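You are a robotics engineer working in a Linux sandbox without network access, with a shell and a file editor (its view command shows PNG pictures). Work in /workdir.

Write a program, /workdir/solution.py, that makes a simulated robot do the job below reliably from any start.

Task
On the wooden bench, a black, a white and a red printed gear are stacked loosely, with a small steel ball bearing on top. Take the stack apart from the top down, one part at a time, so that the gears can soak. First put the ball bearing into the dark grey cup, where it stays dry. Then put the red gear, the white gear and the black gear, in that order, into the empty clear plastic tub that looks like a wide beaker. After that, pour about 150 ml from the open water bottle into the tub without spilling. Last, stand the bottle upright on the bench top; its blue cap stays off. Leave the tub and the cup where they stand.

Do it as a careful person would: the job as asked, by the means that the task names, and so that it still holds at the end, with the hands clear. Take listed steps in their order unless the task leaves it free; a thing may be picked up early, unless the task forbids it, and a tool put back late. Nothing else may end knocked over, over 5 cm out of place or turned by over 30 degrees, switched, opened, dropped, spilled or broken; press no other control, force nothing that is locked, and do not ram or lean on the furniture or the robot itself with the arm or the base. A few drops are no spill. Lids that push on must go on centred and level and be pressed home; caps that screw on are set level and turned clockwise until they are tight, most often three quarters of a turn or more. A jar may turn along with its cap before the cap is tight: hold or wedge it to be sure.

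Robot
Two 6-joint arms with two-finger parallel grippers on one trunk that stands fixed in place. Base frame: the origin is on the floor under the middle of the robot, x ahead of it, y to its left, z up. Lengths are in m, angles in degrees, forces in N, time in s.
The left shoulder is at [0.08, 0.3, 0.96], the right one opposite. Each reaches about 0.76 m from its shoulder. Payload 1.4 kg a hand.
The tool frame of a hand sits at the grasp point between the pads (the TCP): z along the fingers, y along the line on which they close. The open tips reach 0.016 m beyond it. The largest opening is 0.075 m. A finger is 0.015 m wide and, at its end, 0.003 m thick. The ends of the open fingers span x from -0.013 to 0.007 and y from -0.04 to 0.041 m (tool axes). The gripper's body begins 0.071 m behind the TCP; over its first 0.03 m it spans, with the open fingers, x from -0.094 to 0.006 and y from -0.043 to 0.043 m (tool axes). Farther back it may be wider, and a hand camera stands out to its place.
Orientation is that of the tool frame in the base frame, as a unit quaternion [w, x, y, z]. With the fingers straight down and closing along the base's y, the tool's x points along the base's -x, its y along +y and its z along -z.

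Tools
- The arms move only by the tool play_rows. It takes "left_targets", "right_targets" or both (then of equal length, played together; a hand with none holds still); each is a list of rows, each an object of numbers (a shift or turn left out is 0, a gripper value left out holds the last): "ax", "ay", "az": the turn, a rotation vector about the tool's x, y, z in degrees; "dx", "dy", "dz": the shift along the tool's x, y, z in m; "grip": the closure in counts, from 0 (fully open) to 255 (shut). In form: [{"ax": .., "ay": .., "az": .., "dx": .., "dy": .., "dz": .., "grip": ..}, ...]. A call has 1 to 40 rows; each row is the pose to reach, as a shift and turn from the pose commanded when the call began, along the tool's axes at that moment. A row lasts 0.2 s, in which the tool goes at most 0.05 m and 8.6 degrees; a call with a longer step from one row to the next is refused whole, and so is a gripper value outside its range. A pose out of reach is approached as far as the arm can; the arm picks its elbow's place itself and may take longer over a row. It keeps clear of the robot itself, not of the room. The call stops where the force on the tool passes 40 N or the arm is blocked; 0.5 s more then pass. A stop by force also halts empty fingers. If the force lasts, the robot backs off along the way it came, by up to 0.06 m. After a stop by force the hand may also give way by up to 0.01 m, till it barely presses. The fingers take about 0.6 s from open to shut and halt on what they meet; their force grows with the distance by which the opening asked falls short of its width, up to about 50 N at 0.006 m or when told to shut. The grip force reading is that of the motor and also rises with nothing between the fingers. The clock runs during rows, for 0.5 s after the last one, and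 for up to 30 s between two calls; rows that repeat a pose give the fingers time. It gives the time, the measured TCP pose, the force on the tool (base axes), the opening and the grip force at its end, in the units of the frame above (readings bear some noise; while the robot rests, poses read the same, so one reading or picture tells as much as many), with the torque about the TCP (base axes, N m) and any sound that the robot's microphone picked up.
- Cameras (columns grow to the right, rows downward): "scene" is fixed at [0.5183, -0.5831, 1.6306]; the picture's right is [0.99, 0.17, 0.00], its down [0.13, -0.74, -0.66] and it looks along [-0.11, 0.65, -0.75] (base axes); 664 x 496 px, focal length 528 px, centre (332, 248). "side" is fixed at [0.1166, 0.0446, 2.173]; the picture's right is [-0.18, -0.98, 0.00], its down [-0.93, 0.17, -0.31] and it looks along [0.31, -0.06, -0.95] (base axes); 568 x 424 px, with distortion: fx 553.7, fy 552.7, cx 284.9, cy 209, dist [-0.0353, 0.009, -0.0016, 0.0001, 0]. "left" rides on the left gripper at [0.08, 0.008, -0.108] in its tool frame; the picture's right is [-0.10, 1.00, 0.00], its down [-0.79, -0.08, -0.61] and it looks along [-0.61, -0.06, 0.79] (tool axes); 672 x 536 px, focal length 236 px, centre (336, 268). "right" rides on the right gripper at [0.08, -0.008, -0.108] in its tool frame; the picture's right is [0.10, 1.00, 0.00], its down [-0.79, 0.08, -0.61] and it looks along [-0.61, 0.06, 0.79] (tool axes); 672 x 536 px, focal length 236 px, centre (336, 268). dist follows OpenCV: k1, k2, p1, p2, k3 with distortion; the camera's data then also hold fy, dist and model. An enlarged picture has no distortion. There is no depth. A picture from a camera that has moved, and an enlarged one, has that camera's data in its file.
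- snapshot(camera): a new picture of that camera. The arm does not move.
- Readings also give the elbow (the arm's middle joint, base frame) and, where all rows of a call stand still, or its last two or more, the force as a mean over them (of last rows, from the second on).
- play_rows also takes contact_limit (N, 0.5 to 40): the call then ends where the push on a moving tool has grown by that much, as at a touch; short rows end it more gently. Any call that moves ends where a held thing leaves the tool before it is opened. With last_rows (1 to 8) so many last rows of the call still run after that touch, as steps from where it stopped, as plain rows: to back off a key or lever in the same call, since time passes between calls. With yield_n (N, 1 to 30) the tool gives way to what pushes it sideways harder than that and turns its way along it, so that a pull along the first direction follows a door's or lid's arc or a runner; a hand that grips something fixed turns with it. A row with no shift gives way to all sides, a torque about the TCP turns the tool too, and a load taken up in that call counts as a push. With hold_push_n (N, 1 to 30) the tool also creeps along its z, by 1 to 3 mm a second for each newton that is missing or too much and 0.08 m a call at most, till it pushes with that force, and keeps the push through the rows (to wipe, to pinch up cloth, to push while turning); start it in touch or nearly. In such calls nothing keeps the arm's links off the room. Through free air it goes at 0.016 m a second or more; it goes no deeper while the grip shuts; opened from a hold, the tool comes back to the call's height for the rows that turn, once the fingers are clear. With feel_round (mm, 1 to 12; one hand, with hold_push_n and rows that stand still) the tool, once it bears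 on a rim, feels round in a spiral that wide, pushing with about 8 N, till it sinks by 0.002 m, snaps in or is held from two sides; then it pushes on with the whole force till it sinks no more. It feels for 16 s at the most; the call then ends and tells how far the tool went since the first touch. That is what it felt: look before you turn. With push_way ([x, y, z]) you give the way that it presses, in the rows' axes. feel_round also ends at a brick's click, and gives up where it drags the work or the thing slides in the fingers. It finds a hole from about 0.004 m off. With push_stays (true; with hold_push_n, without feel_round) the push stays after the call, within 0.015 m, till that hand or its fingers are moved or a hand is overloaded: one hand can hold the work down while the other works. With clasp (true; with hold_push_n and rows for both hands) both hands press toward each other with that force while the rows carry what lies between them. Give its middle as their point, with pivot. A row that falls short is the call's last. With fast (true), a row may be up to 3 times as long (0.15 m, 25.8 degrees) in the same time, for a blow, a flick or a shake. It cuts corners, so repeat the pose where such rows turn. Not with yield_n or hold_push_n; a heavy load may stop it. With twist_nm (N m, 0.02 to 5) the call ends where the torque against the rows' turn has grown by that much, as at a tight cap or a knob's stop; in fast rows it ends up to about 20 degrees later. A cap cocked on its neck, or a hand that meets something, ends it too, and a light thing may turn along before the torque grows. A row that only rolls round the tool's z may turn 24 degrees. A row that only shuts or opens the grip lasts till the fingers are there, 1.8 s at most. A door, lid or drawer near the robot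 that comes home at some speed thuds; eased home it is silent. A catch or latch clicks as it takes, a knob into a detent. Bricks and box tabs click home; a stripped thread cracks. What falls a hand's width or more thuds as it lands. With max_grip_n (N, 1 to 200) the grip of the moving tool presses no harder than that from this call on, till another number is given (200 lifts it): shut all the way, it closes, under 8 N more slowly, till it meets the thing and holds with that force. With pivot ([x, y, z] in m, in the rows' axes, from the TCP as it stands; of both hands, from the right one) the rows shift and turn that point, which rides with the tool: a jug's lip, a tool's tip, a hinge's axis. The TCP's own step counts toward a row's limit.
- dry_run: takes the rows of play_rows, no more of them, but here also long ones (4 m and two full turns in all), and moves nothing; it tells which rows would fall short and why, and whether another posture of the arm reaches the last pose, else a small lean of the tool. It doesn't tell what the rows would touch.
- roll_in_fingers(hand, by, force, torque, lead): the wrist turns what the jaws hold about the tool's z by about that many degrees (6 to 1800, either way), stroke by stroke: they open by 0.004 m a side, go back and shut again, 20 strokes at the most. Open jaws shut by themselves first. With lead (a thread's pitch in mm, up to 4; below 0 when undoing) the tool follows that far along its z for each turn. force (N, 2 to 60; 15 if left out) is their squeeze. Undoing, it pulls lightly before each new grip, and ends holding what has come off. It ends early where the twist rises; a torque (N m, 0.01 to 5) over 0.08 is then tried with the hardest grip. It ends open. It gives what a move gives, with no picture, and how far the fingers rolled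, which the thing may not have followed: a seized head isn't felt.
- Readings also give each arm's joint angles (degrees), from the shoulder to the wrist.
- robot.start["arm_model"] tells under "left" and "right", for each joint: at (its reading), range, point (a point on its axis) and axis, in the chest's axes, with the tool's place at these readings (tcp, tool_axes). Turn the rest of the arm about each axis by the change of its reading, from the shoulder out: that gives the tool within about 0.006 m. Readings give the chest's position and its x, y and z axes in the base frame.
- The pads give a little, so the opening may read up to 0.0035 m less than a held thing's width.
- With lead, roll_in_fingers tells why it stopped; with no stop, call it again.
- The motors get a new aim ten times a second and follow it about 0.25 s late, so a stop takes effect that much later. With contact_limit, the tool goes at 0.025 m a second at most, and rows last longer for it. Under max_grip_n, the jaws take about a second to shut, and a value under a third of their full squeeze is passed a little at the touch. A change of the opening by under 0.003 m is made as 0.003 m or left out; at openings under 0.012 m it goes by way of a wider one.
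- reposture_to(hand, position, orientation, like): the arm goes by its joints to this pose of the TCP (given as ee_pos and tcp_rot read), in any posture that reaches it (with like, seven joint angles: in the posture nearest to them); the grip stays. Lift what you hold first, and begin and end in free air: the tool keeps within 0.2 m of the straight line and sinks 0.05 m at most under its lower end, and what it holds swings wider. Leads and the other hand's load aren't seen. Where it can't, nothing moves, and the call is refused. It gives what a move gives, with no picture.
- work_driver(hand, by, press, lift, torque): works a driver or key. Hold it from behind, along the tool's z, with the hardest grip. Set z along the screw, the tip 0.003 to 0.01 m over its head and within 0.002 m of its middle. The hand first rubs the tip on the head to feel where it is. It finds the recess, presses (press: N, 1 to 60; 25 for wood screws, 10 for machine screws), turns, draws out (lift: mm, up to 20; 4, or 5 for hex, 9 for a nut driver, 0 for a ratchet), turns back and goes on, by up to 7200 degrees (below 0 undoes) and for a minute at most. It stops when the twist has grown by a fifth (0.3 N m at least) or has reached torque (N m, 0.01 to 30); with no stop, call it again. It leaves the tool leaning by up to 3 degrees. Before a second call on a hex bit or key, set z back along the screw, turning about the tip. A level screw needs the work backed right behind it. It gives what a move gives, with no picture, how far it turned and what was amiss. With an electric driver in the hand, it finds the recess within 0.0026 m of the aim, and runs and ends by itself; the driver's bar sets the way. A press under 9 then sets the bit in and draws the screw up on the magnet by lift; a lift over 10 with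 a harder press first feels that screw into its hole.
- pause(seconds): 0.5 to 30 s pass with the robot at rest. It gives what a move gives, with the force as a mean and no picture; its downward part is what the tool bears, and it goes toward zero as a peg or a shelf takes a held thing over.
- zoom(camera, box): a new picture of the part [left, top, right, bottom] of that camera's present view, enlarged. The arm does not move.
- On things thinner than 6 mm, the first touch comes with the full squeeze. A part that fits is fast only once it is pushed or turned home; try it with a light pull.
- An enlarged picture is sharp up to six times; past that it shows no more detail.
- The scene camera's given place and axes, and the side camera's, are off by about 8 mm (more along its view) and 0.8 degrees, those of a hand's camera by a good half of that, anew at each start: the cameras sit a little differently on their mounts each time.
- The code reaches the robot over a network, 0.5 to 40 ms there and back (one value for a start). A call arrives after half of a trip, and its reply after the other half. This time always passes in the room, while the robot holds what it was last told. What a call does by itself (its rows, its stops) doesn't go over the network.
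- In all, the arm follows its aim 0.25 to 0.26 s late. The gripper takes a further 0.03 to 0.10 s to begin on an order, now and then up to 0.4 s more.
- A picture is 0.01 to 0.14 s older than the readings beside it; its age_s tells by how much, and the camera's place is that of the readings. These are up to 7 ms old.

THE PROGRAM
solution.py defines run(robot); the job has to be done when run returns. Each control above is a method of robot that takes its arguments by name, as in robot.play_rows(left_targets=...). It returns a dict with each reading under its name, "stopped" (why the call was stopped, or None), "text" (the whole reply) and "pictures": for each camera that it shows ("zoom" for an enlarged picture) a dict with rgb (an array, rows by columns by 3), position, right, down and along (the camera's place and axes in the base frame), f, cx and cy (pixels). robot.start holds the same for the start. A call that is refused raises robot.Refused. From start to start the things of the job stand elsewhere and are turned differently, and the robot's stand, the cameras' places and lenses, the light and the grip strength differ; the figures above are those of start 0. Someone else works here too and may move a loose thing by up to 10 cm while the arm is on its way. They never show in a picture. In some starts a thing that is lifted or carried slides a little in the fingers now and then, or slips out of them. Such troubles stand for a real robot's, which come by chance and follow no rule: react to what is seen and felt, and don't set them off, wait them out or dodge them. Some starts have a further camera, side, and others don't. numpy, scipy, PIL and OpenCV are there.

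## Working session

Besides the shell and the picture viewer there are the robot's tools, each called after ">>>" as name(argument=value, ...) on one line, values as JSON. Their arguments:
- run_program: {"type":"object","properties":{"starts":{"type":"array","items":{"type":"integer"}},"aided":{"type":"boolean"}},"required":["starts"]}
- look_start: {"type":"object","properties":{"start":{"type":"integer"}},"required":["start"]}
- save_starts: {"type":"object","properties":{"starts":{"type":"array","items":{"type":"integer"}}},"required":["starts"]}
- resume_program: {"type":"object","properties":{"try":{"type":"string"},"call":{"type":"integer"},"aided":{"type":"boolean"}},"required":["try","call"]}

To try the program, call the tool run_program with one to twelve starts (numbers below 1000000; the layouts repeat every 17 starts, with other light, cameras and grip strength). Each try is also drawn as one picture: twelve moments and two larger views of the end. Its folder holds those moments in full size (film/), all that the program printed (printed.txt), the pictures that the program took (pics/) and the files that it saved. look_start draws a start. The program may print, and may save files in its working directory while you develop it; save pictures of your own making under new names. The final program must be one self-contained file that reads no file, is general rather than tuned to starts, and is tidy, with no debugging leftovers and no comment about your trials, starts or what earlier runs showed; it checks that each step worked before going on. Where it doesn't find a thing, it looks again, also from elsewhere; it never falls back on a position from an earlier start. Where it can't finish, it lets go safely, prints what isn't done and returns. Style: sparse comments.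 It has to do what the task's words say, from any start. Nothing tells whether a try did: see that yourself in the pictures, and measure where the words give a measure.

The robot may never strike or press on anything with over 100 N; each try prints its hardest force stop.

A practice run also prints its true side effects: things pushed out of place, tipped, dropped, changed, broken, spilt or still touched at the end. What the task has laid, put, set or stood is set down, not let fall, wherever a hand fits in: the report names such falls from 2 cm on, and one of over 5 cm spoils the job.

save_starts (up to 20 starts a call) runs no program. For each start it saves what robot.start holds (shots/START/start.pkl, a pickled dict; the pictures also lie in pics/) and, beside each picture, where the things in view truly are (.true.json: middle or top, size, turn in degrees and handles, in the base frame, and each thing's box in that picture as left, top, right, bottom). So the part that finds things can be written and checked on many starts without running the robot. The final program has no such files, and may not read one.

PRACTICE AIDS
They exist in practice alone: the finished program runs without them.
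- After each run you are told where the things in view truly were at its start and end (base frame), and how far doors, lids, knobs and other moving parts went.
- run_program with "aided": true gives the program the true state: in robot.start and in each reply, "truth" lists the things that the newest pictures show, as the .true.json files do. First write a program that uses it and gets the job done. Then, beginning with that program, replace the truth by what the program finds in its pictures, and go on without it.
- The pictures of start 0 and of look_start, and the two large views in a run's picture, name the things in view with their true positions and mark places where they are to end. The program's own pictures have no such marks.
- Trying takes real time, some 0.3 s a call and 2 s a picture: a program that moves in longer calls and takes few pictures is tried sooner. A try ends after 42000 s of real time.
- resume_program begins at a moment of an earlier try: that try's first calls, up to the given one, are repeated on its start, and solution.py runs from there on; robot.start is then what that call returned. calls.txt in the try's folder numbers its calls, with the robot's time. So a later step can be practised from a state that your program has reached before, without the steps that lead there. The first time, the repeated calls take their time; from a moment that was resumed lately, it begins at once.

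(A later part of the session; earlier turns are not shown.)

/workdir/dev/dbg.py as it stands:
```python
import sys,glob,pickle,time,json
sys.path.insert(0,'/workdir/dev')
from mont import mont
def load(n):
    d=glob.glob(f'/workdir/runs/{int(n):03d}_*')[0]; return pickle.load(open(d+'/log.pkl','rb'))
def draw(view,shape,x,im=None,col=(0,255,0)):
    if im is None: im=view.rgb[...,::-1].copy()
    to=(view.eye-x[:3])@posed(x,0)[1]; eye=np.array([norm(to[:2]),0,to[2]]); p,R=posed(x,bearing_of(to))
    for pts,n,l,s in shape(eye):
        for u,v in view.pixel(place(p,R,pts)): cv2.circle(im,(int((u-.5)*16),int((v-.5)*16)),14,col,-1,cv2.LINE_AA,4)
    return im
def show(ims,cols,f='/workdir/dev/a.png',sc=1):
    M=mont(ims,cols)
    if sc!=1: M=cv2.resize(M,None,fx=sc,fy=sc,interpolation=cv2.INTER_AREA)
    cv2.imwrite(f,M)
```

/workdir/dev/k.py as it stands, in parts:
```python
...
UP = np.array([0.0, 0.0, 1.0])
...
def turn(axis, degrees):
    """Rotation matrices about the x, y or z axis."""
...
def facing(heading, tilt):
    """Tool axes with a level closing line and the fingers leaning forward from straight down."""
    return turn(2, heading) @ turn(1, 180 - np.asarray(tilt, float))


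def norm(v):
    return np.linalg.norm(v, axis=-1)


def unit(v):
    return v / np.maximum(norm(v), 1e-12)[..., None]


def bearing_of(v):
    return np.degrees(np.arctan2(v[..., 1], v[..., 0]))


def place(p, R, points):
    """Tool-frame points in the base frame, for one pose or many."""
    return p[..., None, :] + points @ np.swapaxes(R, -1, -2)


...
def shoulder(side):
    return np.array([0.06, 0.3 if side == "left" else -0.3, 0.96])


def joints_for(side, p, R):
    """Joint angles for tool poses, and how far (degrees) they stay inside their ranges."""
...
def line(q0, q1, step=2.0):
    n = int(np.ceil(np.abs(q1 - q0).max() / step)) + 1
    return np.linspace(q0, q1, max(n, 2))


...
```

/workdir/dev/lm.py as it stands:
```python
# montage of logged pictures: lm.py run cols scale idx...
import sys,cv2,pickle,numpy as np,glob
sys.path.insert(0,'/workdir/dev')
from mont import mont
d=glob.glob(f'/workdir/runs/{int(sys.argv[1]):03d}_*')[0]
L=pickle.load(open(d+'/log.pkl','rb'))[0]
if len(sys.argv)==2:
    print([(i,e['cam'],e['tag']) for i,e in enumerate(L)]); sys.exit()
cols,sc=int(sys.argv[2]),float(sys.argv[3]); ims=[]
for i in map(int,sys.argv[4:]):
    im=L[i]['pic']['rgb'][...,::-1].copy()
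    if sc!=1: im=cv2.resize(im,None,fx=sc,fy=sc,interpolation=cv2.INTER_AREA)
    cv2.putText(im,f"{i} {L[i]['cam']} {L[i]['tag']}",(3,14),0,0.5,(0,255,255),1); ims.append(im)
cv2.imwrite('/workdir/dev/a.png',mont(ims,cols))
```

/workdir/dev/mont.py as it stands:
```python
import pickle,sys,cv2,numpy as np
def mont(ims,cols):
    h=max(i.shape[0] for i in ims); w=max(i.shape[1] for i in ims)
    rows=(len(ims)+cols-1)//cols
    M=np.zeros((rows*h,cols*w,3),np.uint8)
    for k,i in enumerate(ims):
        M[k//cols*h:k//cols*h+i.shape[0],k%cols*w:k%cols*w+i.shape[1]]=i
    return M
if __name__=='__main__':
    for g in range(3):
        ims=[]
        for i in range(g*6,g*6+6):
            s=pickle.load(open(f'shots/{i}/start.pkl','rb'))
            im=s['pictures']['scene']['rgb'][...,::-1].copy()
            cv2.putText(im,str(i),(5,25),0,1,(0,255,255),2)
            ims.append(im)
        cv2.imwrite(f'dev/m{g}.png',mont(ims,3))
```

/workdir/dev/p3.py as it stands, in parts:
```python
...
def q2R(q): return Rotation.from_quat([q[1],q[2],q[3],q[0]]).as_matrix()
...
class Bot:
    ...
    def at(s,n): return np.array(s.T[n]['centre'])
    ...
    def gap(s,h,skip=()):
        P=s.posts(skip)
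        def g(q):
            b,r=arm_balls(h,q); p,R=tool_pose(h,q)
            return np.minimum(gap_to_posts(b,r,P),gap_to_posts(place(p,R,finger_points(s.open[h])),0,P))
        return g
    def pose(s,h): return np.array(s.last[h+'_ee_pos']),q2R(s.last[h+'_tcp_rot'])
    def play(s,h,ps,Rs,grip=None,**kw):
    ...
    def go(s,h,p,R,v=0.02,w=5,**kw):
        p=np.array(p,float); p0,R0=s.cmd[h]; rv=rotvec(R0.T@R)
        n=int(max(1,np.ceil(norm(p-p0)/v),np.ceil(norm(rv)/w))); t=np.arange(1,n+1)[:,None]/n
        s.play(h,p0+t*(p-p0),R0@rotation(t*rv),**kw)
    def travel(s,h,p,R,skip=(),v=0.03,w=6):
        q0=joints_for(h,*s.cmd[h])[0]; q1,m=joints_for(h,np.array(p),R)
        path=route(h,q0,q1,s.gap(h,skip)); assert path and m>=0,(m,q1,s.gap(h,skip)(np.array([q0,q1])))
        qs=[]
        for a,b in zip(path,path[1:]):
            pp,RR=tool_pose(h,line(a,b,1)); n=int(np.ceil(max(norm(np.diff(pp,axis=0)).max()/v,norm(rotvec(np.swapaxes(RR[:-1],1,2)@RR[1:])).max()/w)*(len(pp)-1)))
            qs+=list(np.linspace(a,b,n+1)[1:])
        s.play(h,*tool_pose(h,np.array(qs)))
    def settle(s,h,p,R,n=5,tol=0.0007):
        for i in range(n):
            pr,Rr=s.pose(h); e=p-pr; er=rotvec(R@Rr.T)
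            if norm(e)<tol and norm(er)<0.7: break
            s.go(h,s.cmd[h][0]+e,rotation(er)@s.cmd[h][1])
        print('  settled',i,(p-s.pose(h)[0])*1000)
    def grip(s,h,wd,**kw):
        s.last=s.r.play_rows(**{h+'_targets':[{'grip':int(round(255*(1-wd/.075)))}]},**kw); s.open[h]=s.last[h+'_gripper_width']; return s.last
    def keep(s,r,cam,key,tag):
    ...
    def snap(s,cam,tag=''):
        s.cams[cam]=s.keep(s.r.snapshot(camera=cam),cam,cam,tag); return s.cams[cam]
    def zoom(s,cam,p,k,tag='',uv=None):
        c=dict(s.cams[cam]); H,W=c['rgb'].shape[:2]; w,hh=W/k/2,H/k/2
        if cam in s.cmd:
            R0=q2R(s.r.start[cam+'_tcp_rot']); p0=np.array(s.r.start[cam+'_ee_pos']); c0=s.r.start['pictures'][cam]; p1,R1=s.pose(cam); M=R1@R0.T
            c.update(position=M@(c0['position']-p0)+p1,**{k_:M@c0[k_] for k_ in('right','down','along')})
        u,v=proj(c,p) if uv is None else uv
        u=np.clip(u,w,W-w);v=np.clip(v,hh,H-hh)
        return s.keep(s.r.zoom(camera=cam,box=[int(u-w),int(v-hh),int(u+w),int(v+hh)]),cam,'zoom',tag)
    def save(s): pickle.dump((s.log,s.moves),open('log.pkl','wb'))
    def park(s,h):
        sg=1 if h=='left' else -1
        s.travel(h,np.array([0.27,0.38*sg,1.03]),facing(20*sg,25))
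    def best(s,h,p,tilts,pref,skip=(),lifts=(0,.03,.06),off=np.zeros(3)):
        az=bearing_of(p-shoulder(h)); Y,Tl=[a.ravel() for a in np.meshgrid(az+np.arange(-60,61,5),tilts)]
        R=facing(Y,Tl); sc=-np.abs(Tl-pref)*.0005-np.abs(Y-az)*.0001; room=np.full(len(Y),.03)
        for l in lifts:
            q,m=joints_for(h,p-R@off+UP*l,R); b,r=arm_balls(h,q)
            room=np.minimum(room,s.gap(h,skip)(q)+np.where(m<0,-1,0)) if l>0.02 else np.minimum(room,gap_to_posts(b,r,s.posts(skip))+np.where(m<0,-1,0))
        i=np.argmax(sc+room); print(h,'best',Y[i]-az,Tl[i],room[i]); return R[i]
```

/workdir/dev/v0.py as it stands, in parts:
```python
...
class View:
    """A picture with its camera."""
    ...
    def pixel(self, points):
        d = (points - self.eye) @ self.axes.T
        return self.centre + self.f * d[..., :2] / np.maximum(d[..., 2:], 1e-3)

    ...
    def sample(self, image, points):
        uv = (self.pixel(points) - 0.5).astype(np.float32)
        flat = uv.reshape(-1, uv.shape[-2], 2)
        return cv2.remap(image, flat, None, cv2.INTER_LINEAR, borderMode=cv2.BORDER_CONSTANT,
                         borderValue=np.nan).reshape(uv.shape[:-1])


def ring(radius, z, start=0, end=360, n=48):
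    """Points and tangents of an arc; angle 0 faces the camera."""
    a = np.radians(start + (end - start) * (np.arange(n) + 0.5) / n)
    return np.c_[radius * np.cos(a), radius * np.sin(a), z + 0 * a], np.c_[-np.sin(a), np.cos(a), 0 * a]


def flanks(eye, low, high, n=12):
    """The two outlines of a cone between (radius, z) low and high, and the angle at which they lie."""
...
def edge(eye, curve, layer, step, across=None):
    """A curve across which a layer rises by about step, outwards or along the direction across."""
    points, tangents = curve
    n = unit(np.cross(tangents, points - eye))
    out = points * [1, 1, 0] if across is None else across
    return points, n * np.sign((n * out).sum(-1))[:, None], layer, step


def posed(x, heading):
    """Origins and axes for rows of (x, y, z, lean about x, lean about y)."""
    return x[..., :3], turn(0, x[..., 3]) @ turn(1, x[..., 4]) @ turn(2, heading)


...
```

View /workdir/dev/a.png

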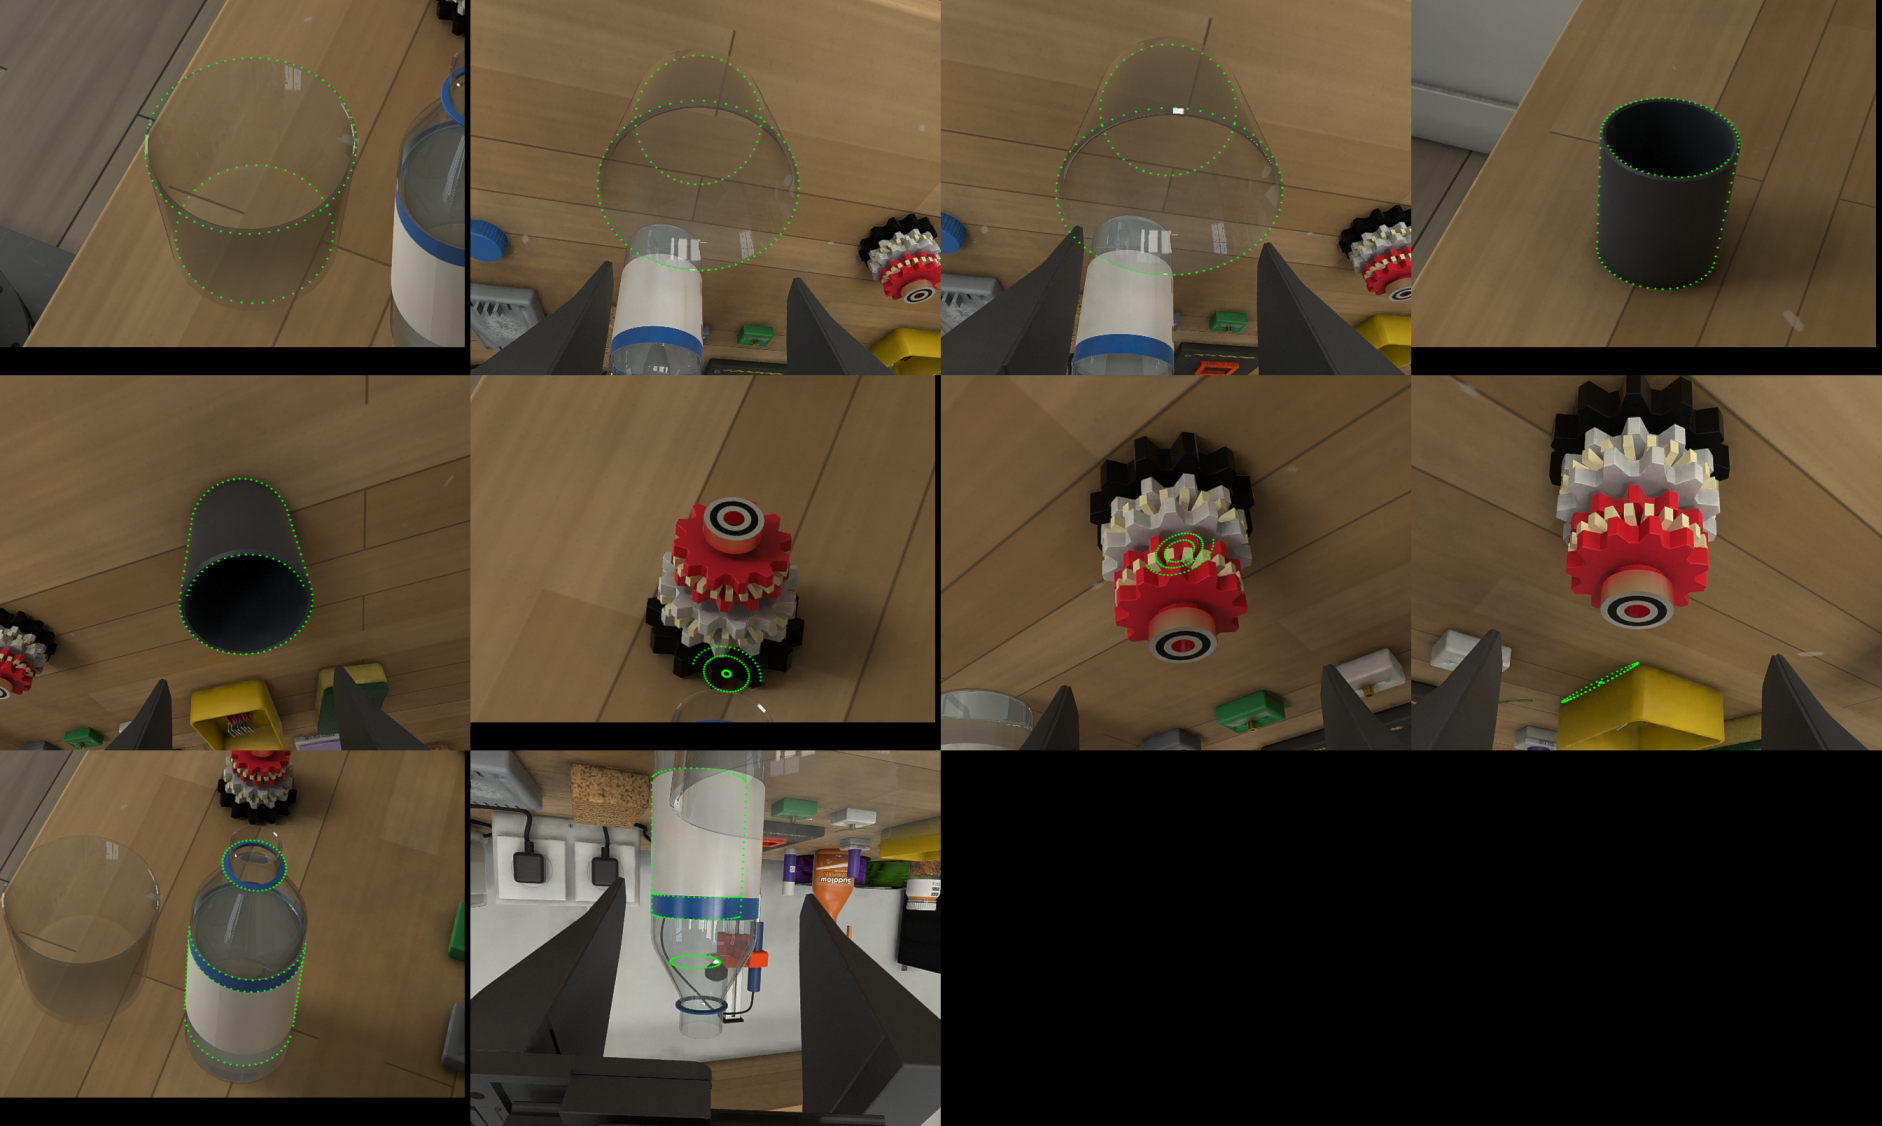

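```bash
cd /workdir; cat > dev/p4r.py <<'E'
def run(robot):
    b=Bot(robot)
    try: job(b)
    finally: b.save()
def job(b):
    for h in('left','right'):
        p,R=b.cmd[h]; b.go(h,p+[0,0,0.05],R); sg=1 if h=='left' else -1
        p=np.array([0.27,0.38*sg,1.0]);R=facing(0,12); b.travel(h,p,R); b.settle(h,p,R,2); b.zoom(h,p+R@[0,0,.005],3.5,'tips')
    b.snap('scene','park')
    S=b.at('ball bearing'); C=b.at('grey bead cup'); U=b.at('clear soak tub'); B=b.at('distilled water bottle')
    for p,k,t in((S-[0,0,.025],6,'stack'),(C,5,'cup'),(U,4,'tub'),(B,3,'bottle')): b.zoom('scene',p,k,t)
    def view(h,X,dist,tl,up,k,tag):
        az=bearing_of(X-shoulder(h)); best=None
        for d in np.arange(-50,51,5):
            R=facing(az+d,tl); p=X+UP*up-turn(2,az+d)[:,0]*dist; q,m=joints_for(h,p,R)
            sc=min(b.gap(h)(q),.03)-abs(d)*1e-4-(m<0)
            if best is None or sc>best[0]: best=(sc,p,R)
        print(tag,best[0])
        if best[0]<.01: return
        b.travel(h,*best[1:]); b.settle(h,*best[1:],2); b.snap(h,tag); b.zoom(h,X,k,tag)
    view('left',S-UP*.025,.06,40,.01,3,'stackside')
    view('left',S-UP*.02,-.04,35,.09,4,'stacktop')
    view('left',C,.08,40,.03,2.5,'cupside')
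    b.park('left')
    view('right',B,.08,45,.02,1.3,'bside')
    view('right',B+UP*.05,.08,45,.05,2.5,'bside')
    view('right',B+UP*.03,.03,15,.15,2,'btop')
    view('right',U,.08,40,.02,2,'tubside')
    b.park('right')
E
cat dev/k.py dev/p3.py dev/p4r.py > solution.py
```

```text
(no output)
```

>>> run_program(starts=[15], aided=true)

```text
start 15: the program ran to its end; ended at 34 s after 41 calls; force stops 0; side effects: none; picture: runs/006_start15/film.png
truly, at the start (base frame, m): ball bearing middle [0.54, 0.02, 0.907], turned -90.0 degrees; grey bead cup middle [0.582, 0.138, 0.888], turned 76.0 degrees; red printed gear middle [0.54, 0.02, 0.894], turned -90.0 degrees; clear soak tub middle [0.575, -0.181, 0.888], turned 169.0 degrees; white printed gear middle [0.54, 0.02, 0.874], turned -90.0 degrees; black printed gear middle [0.54, 0.02, 0.857], turned -90.0 degrees; distilled water bottle middle [0.508, -0.308, 0.944], turned 20.0 degrees; finishing bench top top [0.68, 0.16, 0.85], turned -90.0 degrees; lid middle [0.6, -0.33, 0.858], turned -90.0 degrees; support scrap middle [0.695, 0.173, 0.86], turned -97.0 degrees; sponge middle [0.73, 0.29, 0.866]; tools drawer middle [0.623, 0.41, 0.652], slid to 0.0 (shut 0.0, open 0.38); yellow scrap tray middle [0.725, 0.165, 0.87], turned 0.0 degrees; support scrap middle [0.725, 0.165, 0.86], turned -88.0 degrees; support scrap middle [0.755, 0.157, 0.86], turned -79.0 degrees; kitchen scale tare button middle [0.714, 0.525, 0.869], slid to -0.0 (shut 0.0, open 0.002)
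truly, at the end (base frame, m): ball bearing middle [0.54, 0.02, 0.907], turned -90.0 degrees; grey bead cup middle [0.582, 0.138, 0.888], turned 76.0 degrees; red printed gear middle [0.54, 0.02, 0.894], turned -90.0 degrees; clear soak tub middle [0.575, -0.181, 0.888], turned 169.0 degrees; white printed gear middle [0.54, 0.02, 0.874], turned -90.0 degrees; black printed gear middle [0.54, 0.02, 0.857], turned -90.0 degrees; distilled water bottle middle [0.508, -0.308, 0.944], turned 20.0 degrees; finishing bench top top [0.68, 0.16, 0.85], turned -90.0 degrees; lid middle [0.6, -0.33, 0.858], turned -90.0 degrees; white filament offcut middle [0.685, -0.41, 0.851], turned -110.0 degrees
truly, parts that move: tools drawer slides from 0 (shut) to 380 (open) mm: 0 at the start, 0 to 0 on the way, 0 at the end; kitchen scale tare button slides from 0 (shut) to 2 (open) mm: -0 at the start, -0 to -0 on the way, -0 at the end; brass insert of the green block slides from 0 (shut) to 6 (open) mm: 0 at the start, 0 to 0 on the way, 0 at the end; brass insert of the grey block slides from 0 (shut) to 6 (open) mm: 0 at the start, 0 to 0 on the way, 0 at the end; dryer dial turns from -35 (shut) to 35 (open) degrees: -35 at the start, -35 to -35 on the way, -35 at the end
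  settled 1 [ 0.8 -0.4  0.1]
  settled 1 [0.  0.1 0. ]
stackside 0.025886563251977135
  settled 1 [-1.1267  1.3323 -0.6   ]
stacktop -0.97
cupside 0.03
  settled 1 [-2.2051 -0.2881 -1.3   ]
bside 0.03
  settled 1 [ 0.0128 -0.5717  1.2   ]
bside 0.03
  settled 1 [ 0.3128  0.0283 -0.6   ]
btop -0.97
tubside 0.023763877758933002
  settled 1 [-0.7896  0.098  -0.4   ]
```

```bash
cd /workdir; python3 dev/lm.py 6; python3 dev/lm.py 6 3 0.9 0 3 6 8 12 14
```

```text
[(0, 'left', 'tips'), (1, 'right', 'tips'), (2, 'scene', 'park'), (3, 'scene', 'stack'), (4, 'scene', 'cup'), (5, 'scene', 'tub'), (6, 'scene', 'bottle'), (7, 'left', 'stackside'), (8, 'left', 'stackside'), (9, 'left', 'cupside'), (10, 'left', 'cupside'), (11, 'right', 'bside'), (12, 'right', 'bside'), (13, 'right', 'bside'), (14, 'right', 'bside'), (15, 'right', 'tubside'), (16, 'right', 'tubside')]
```

View /workdir/dev/a.png

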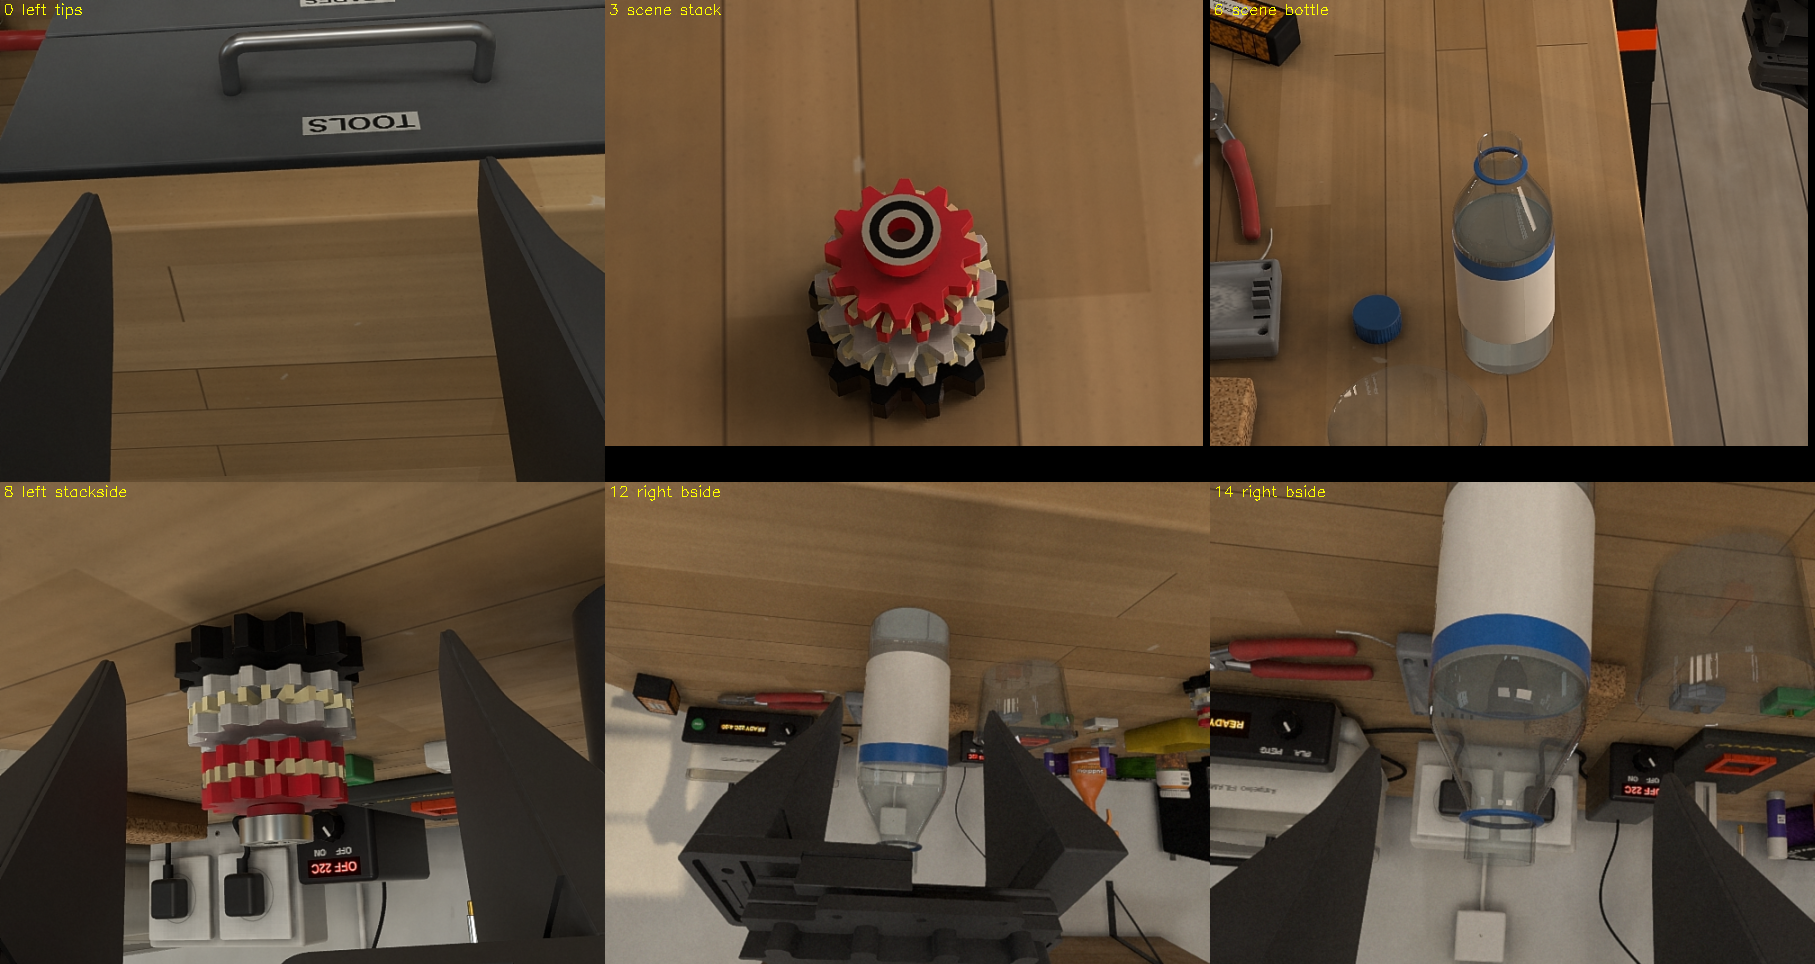

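```bash
cd /workdir; python3 - <<'E'
s=open('dev/v0.py').read()
i=s.index('def posed(')
s=s[:i]+'''class Shape:
    """Edges of a round thing that stands on its origin; build(eye) lists them for a camera in its x-z plane."""

    def __init__(self, build, middle, grain, size):
        self.build, self.middle, self.grain, self.size = build, middle, grain, size

    def rate(self, view, middles, axes, width):
        """How well the edges lie on the picture's, for many poses; about 0.4 for a good fit."""
        to_eye = ((view.eye - middles)[:, None] @ axes)[:, 0]
        R = axes @ turn(2, bearing_of(to_eye))
        feet = middles - self.middle * axes[..., 2]
        eye = np.array([norm(to_eye[:, :2]).mean(), 0, to_eye[:, 2].mean() + self.middle])
        scale = view.f / norm(to_eye).mean()
        width = max(width, 1.0 / scale)
        total, count = 0, 0
        for points, n, layer, step in self.build(eye):
            image = view.layer(layer, 0.6 * width * scale)
            rise = (view.sample(image, place(feet, R, points + width * n))
                    - view.sample(image, place(feet, R, points - width * n))) / step
            total, count = total + np.nan_to_num(rise / (1 + np.abs(rise))).sum(-1), count + len(points)
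        return total / count


def climb(score, start, spread, widths, n=128, rounds=5):
    """Cross-entropy search from coarse to fine; score(x, width) rates many rows at once."""
    rng = np.random.default_rng(0)
    mean, cov = np.array(start, float), np.diag(np.square(spread, dtype=float))
    for width in widths:
        for _ in range(rounds):
            x = rng.multivariate_normal(mean, cov, n, method="eigh")
            x[0] = mean
            best = x[np.argsort(-score(x, width))[:n // 8]]
            d = best - mean
            mean, cov = best.mean(0), 0.6 * d.T @ d / len(d) + 0.4 * cov
        cov = 1.5 * cov
    return mean, float(score(mean[None], widths[-1])[0])


def peaks(points, scores, apart, count):
    chosen = []
    for i in np.argsort(-scores):
        if all(norm(points[i] - points[j]) > apart for j in chosen):
            chosen.append(i)
            if len(chosen) == count:
                break
    return chosen


def locate(view, shape, foot, axes=np.eye(3), reach=0.02, depth=0.01, lean=3.0, tries=3):
    """Fits a shape near a guess. Gives its foot, its axes and the fit's score."""
    middle = foot + shape.middle * axes[:, 2]
    ray = unit(middle - view.eye)
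    across = unit(np.cross(ray, view.axes[1]))
    frame = np.array([across, np.cross(ray, across), ray])
    distance = norm(middle - view.eye)

    def poses(x):
        middles = view.eye + (1 + x[:, 2:3] / distance) * (x[:, :2] @ frame[:2] + distance * ray)
        return middles, axes @ turn(0, x[:, 3]) @ turn(1, x[:, 4])

    def score(x, width):
        doubt = (x[:, 2] / depth) ** 2 + (x[:, 3] ** 2 + x[:, 4] ** 2) / lean ** 2
        return shape.rate(view, *poses(x), width) - 0.001 * doubt

    grain = max(shape.grain, distance / view.f)
    ticks = np.arange(-int(reach / grain), int(reach / grain) + 1) * grain
    deep = min(grain * distance / shape.size, depth)
    grid = np.stack(np.meshgrid(ticks, ticks, [0, -deep, deep] if deep < depth else [0], 0, 0), -1).reshape(-1, 5)
    widths = grain / np.array([1, 2, 4, 8])
    spread = [grain / 2, grain / 2, deep, lean * 0.7, lean * 0.7]
    fits = [climb(score, grid[i], spread, widths[:2], 64, 4)
            for i in peaks(grid[:, :2], score(grid, grain), 2.5 * grain, tries)]
    x, best = climb(score, max(fits, key=lambda fit: fit[1])[0], np.array(spread) / 2, widths[1:])
    middles, leaned = poses(x[None])
    return middles[0] - shape.middle * leaned[0, :, 2], leaned[0], best

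'''
open('dev/v0.py','w').write(s)
s=open('dev/dbg.py').read()
i=s.index('def draw');j=s.index('def show')
s=s[:i]+'''def draw(view,shape,foot,axes,im=None,col=(0,255,0)):
    if im is None: im=view.rgb[...,::-1].copy()
    to=(view.eye-foot)@axes; eye=np.array([norm(to[:2]),0,to[2]]); R=axes@turn(2,bearing_of(to))
    for pts,n,l,s in shape.build(eye):
        for u,v in view.pixel(place(foot,R,pts)): cv2.circle(im,(int((u-.5)*16),int((v-.5)*16)),14,col,-1,cv2.LINE_AA,4)
    return im
def leanof(axes): return np.degrees([-axes[1,2],axes[0,2]])
def truefoot(e,n):
    t=e['T'][n]; return np.r_[t['centre'][:2],t['foot_top_z'][0]]
def dims(v,build,mid,foot,axes,p0,sp=.001,widths=(.002,.001,.0005,.00025),n=150):
    def sc(X,w): return np.array([Shape(lambda e:build(e,*r[5:]),mid,0,0).rate(v,(foot+mid*axes[:,2]+r[:3])[None],(axes@turn(0,r[3])@turn(1,r[4]))[None],w)[0] for r in X])
    y,s=climb(sc,np.r_[np.zeros(5),p0],[.001]*3+[.4,.4]+[sp]*len(p0),widths,n,7)
    A=axes@turn(0,y[3])@turn(1,y[4]); return foot+mid*axes[:,2]+y[:3]-mid*A[:,2],A,y[5:],s
def side(v,foot,axes,r0,r1,z0,z1,s,step=.01):
    to=(v.eye-foot)@axes; R=axes@turn(2,bearing_of(to))
    r,z=np.meshgrid(np.arange(r0,r1,1/s),np.arange(z1,z0,-1/s))
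    c=np.abs(r)/norm(to[:2]); P=np.stack([np.abs(r)*c,r*np.sqrt(1-c*c),z],-1)@R.T+foot
    uv=(v.pixel(P)-.5).astype(np.float32); im=cv2.remap(v.rgb[...,::-1],uv,None,cv2.INTER_CUBIC); ov=im.copy()
    for t in np.arange(-.2,.2,step):
        x=int(round((t-r0)*s));y=int(round((z1-t)*s)); cv2.line(ov,(x,0),(x,3000),(0,255,0));cv2.line(ov,(0,y),(3000,y),(0,255,0))
    im=cv2.addWeighted(im,.8,ov,.2,0)
    for t in np.arange(-.2,.2,step):
        x=int(round((t-r0)*s));y=int(round((z1-t)*s)); cv2.putText(im,'%d'%round(t*1000),(x+1,10),0,.35,(0,255,255)); cv2.putText(im,'%d'%round(t*1000),(1,y-1),0,.35,(0,255,255))
    return im
'''+s[j:]
open('dev/dbg.py','w').write(s)
E
cat > dev/t1.py <<'E'
for f in('k','p3','v0','dbg'): exec(open(f'/workdir/dev/{f}.py').read())
def bearing(eye,r1=.0088,r2=.0062):
    return [edge(eye,ring(r1,.007),'light',1),edge(eye,ring(r2,.007,n=32),'dark',1),edge(eye,ring(.011,.007,90,270,24),'warm',.5)]
def bottle(eye,z0=.036,z1=.108,rr=.017,zr=.172,z2=.119):
    fl,a=flanks(eye,(.033,z0),(.033,z2),20)
    return [edge(eye,fl,'warm',.3),edge(eye,ring(.033,z1,-a+8,a-8,24),'warm',-.7,UP),edge(eye,ring(.033,z2,-a+8,a-8,24),'warm',.7,UP),edge(eye,ring(.033,z0,-a+8,a-8,24),'light',.3,UP),edge(eye,ring(rr,zr),'warm',.7)]
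ims=[]
for run,i in((5,1),(5,6),(5,8),(5,14),(5,16),(6,3)):
    e=load(run)[0][i]; v=View(e['pic']); f0=truefoot(e,'ball bearing'); t0=time.time()
    f,A,s=locate(v,Shape(bearing,.007,.0012,.01),f0,reach=.025,lean=.5 if e['cam']=='scene' else 3); dt=time.time()-t0
    f2,A2,p,s2=dims(v,bearing,.007,f,A,[.0088,.0062],.0003,(.0005,.00025,.00012))
    print(run,i,'%.2f %.2f %.2fs'%(s,s2,dt),((f-f0)*1000).round(1),leanof(A).round(1),((f2-f0)*1000).round(1),leanof(A2).round(1),(p*1000).round(2))
for run,i in((5,4),(5,22),(6,6),(6,12),(6,13),(6,14)):
    e=load(run)[0][i]; v=View(e['pic']); f0=truefoot(e,'distilled water bottle'); t0=time.time()
    f,A,s=locate(v,Shape(bottle,.1,.004,.06),f0,reach=.025,lean=.5 if e['cam']=='scene' else 3); dt=time.time()-t0
    f2,A2,p,s2=dims(v,bottle,.1,f,A,[.036,.108,.017,.172],.002,(.004,.002,.001,.0005))
    print(run,i,'%.2f %.2f %.2fs'%(s,s2,dt),((f-f0)*1000).round(1),leanof(A).round(1),((f2-f0)*1000).round(1),leanof(A2).round(1),(p*1000).round(2))
    if i in(22,12,14): ims.append(side(v,f2,A2,-.05,.05,-.015,.2,4500))
    if i in(22,14,12): ims.append(draw(v,Shape(lambda e:bottle(e,*p),.1,0,0),f2,A2)[:,120:570])
show(ims[::2]+[np.vstack(ims[3::2])],4)
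E
python3 dev/t1.py
```

```text
5 1 0.51 0.53 0.09s [ 9.5  0.9 -8.4] [-0.4 -0.5] [ 9.8 -0.4 -7.1] [-0.8 -1.1] [8.68 6.4 ]
5 6 0.49 0.50 0.11s [ 7.1 -4.7  7.5] [-1.3 -0.1] [ 8.6 -5.7  6. ] [-1.6 -0.2] [8.83 6.45]
5 8 0.46 0.47 0.11s [ 6.3 -3.7  8.3] [-1.8 -0.1] [ 7.3 -4.4  7.6] [-1.9 -0.3] [8.78 6.4 ]
5 14 0.52 0.52 0.09s [-4.9 -6.1  2.8] [-2.1 -1.6] [-4.4 -5.8  2.3] [-2.2 -1.6] [8.79 6.36]
5 16 0.47 0.47 0.09s [-5.2 -4.5  3.5] [-1.6 -1.8] [-4.8 -4.2  3.2] [-1.7 -2. ] [8.79 6.36]
6 3 0.57 0.58 0.08s [ 1.  12.5 -6.9] [0.3 0.4] [ 1.  12.8 -6.6] [0.9 0.7] [8.79 6.3 ]
5 4 0.33 0.45 0.09s [10.  -3.1  4.7] [ 1.2 -0.8] [10.2 -3.3  1.3] [ 1.2 -0.8] [ 40.32 107.1   16.49 176.15]
5 22 0.14 0.26 0.12s [16.1 -8.3 -5.6] [-4.3 -3.5] [-7.6 -9.  -8. ] [-2.9  0.3] [ 43.97 107.14  21.39 155.17]
6 6 0.33 0.43 0.10s [ 4.3 34.   4.6] [1.3 0.1] [ 3.9 23.8 -4.9] [0.2 0.3] [ 43.76 107.66  16.7  175.78]
6 12 0.23 0.32 0.11s [20.   0.6  9. ] [ 0.4 -7.1] [ 0.7 -3.   6.9] [-0.7 -2. ] [ 43.54 107.5   15.67 177.65]
6 13 0.38 0.42 0.11s [12.4 -4.5 15.9] [-0.6 -8.8] [ 3.8 -4.7  7.9] [-0.7 -2. ] [ 45.27 108.45  17.03 175.52]
6 14 0.28 0.39 0.13s [10.9 -4.4 15.2] [-0.5 -8.3] [ 5.9 -4.7 10.6] [-0.7 -4. ] [ 43.67 107.37  16.81 174.76]
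```

View /workdir/dev/a.png

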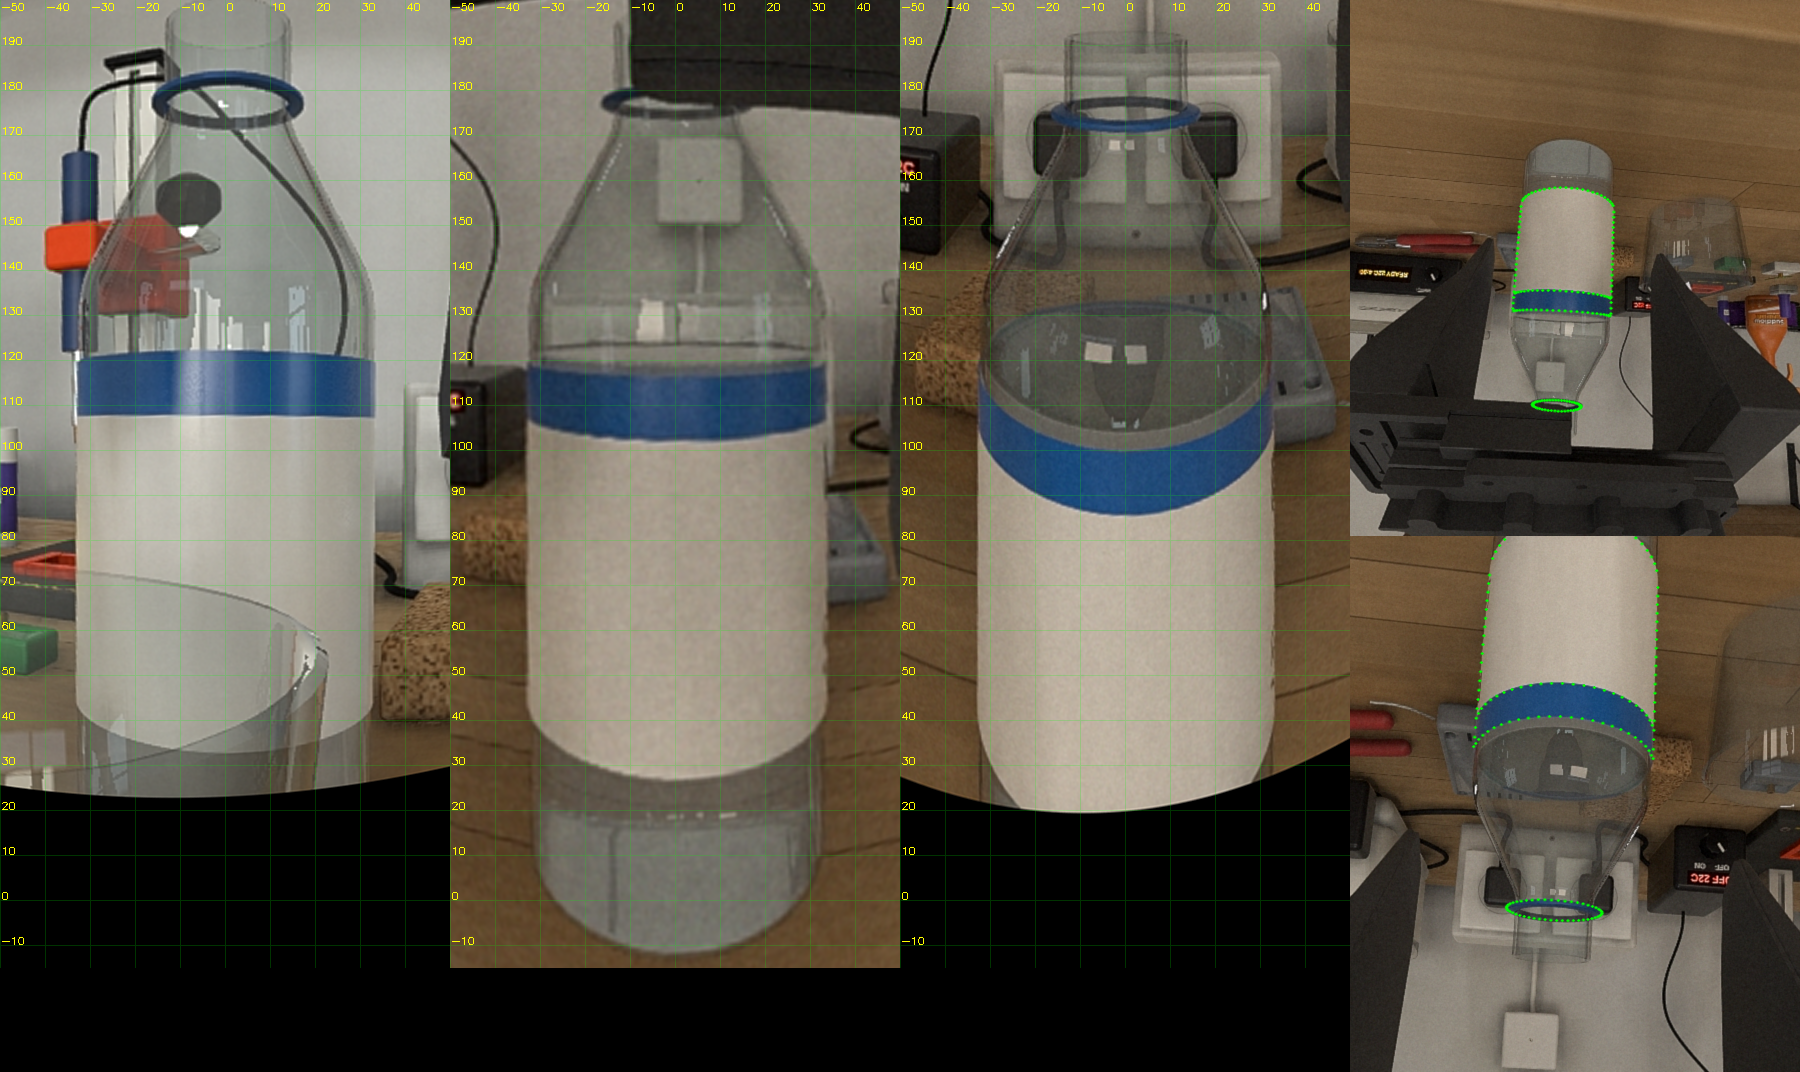

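```bash
cd /workdir
cat > dev/t2.py <<'E'
for f in('k','p3','v0','dbg'): exec(open(f'/workdir/dev/{f}.py').read())
def toolview(e):
    v=View(e['pic']); h=e['cam']; p=np.array(e['read'][h+'_ee_pos']);R=q2R(e['read'][h+'_tcp_rot'])
    v.eye=R.T@(v.eye-p); v.axes=v.axes@R; return v
def fingers(w,prm):
    xt,sl,t0,t1,yi=prm
    segs=[]
    for s in(-1,1):
        a=np.array([xt,s*w/2,.016]); b=np.array([xt-sl*.028,s*(w/2+yi),-.012]); c=np.array([.0065,s*(w/2+t0),.015]); d=np.array([.0065,s*(w/2+t1),-.012])
        segs+=[(a+.1*(b-a),b,[0,-s,0],16),(c,d,[0,s,0],16),(np.array([.0065,s*(w/2+.0005),.016]),np.array([.0065,s*(w/2+.002),.016]),[1,0,1],5)]
    return segs
def rate(v,segs,X,width):
    P=np.concatenate([np.linspace(a,b,n) for a,b,o,n in segs]); N=np.concatenate([(lambda m:m*np.sign(m@o))(unit(np.cross(b-a,a-v.eye)))[None].repeat(n,0) for a,b,o,n in segs])
    sc=v.f/.15; width=max(width,1/sc); im=v.layer('light',.6*width*sc); im2=v.layer('warm',.6*width*sc)
    r=sum(v.sample(i,X[:,None,:3]+P+width*N)-v.sample(i,X[:,None,:3]+P-width*N) for i in(im,im2))/.8
    return np.nan_to_num(r/(1+abs(r))).mean(-1),P
ims=[]
for run,i in((6,0),(6,1),(6,8),(6,10),(6,16),(5,10),(5,18),(5,20),(5,16),(5,9),(5,17)):
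    e=load(run)[0][i]; v=toolview(e); w=e['read'][e['cam']+'_gripper_width']
    p0=[-.006,.87,.003,.007,0]
    g=np.stack(np.meshgrid(*[np.arange(-.012,.0121,.002)]*3),-1).reshape(-1,3)
    x=g[np.argmax(rate(v,fingers(w,p0),g,.002)[0])]
    x,s=climb(lambda X,wd:rate(v,fingers(w,p0),X,wd)[0],x,[.001]*3,(.001,.0005,.00025))
    y,s2=climb(lambda X,wd:np.array([rate(v,fingers(w,[p0[0],r[3],*r[4:6],0]),r[None],wd)[0][0] for r in X]),np.r_[x,.87,.003,.007],[.0005]*3+[.05,.0005,.0005],(.0005,.00025,.00012),64)
    print(run,i,e['cam'],w,'%.2f %.2f'%(s,s2),(x*1000).round(1),(y*1000).round(1),(v.eye*1000).round(1))
    im=v.rgb[...,::-1].copy()
    for u,vv in v.pixel(rate(v,fingers(w,p0),x[None],.001)[1]+x): cv2.circle(im,(int((u-.5)*16),int((vv-.5)*16)),14,(0,255,0),-1,cv2.LINE_AA,4)
    if run==6 and i<2: ims.append(cv2.resize(np.hstack([im[140:400,0:200],im[140:400,470:670]]),None,fx=2,fy=2))
show(ims,2)
E
python3 dev/t2.py
```

```text
6 0 left 0.075 0.39 0.41 [ 0.7 -3.2  0.3] [  0.   -3.2   1.5 764.1   2.9   7.9] [  79.7    7.9 -107.6]
6 1 right 0.075 0.42 0.43 [ 2.7 -0.4 -4.2] [  2.3  -0.4  -3.  767.5   2.6   7.6] [  79.    -9.8 -107.7]
6 8 left 0.075 0.36 0.39 [ 0.6 -2.8  0.9] [  0.1  -2.8   1.6 775.6   2.8   7.7] [  79.6    8.3 -107.6]
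6 10 left 0.075 0.38 0.40 [ 0.6 -3.1  1.1] [  0.7  -3.1   1.1 863.1   2.4   7.4] [  79.6    7.9 -107.6]
6 16 right 0.075 0.39 0.43 [ 3.  -0.3 -4.3] [  2.6  -0.3  -3.3 763.5   2.6   7.5] [  79.3   -9.5 -107.5]
5 10 left 0.0751 0.26 0.28 [-6.5  3.3 -2.1] [ -6.7   3.4  -1.6 775.6   2.6   7.5] [  79.6    7.6 -107.9]
5 18 right 0.0751 0.37 0.41 [ 8.7 -0.6 -6.6] [  8.3  -0.6  -5.9 758.9   2.7   7.7] [  81.9   -7.9 -108.4]
5 20 right 0.0751 0.39 0.43 [ 9.1 -0.6 -6.9] [  8.4  -0.6  -5.6 734.7   2.8   7.8] [  82.3   -8.1 -108.2]
5 16 right 0.0751 0.31 0.32 [ 8.7  0.7 -6.8] [  8.6   0.8  -6.4 808.9   2.7   7.4] [  81.8   -6.8 -108.9]
5 9 left 0.0751 0.31 0.32 [-6.1  3.4 -3. ] [ -5.8   3.5  -3.3 826.6   2.    7.3] [  79.6    7.6 -107.9]
5 17 right 0.0751 0.41 0.43 [ 8.8 -0.6 -7.3] [  8.5  -0.7  -6.5 752.6   2.4   7.6] [  81.9   -7.9 -108.4]
```

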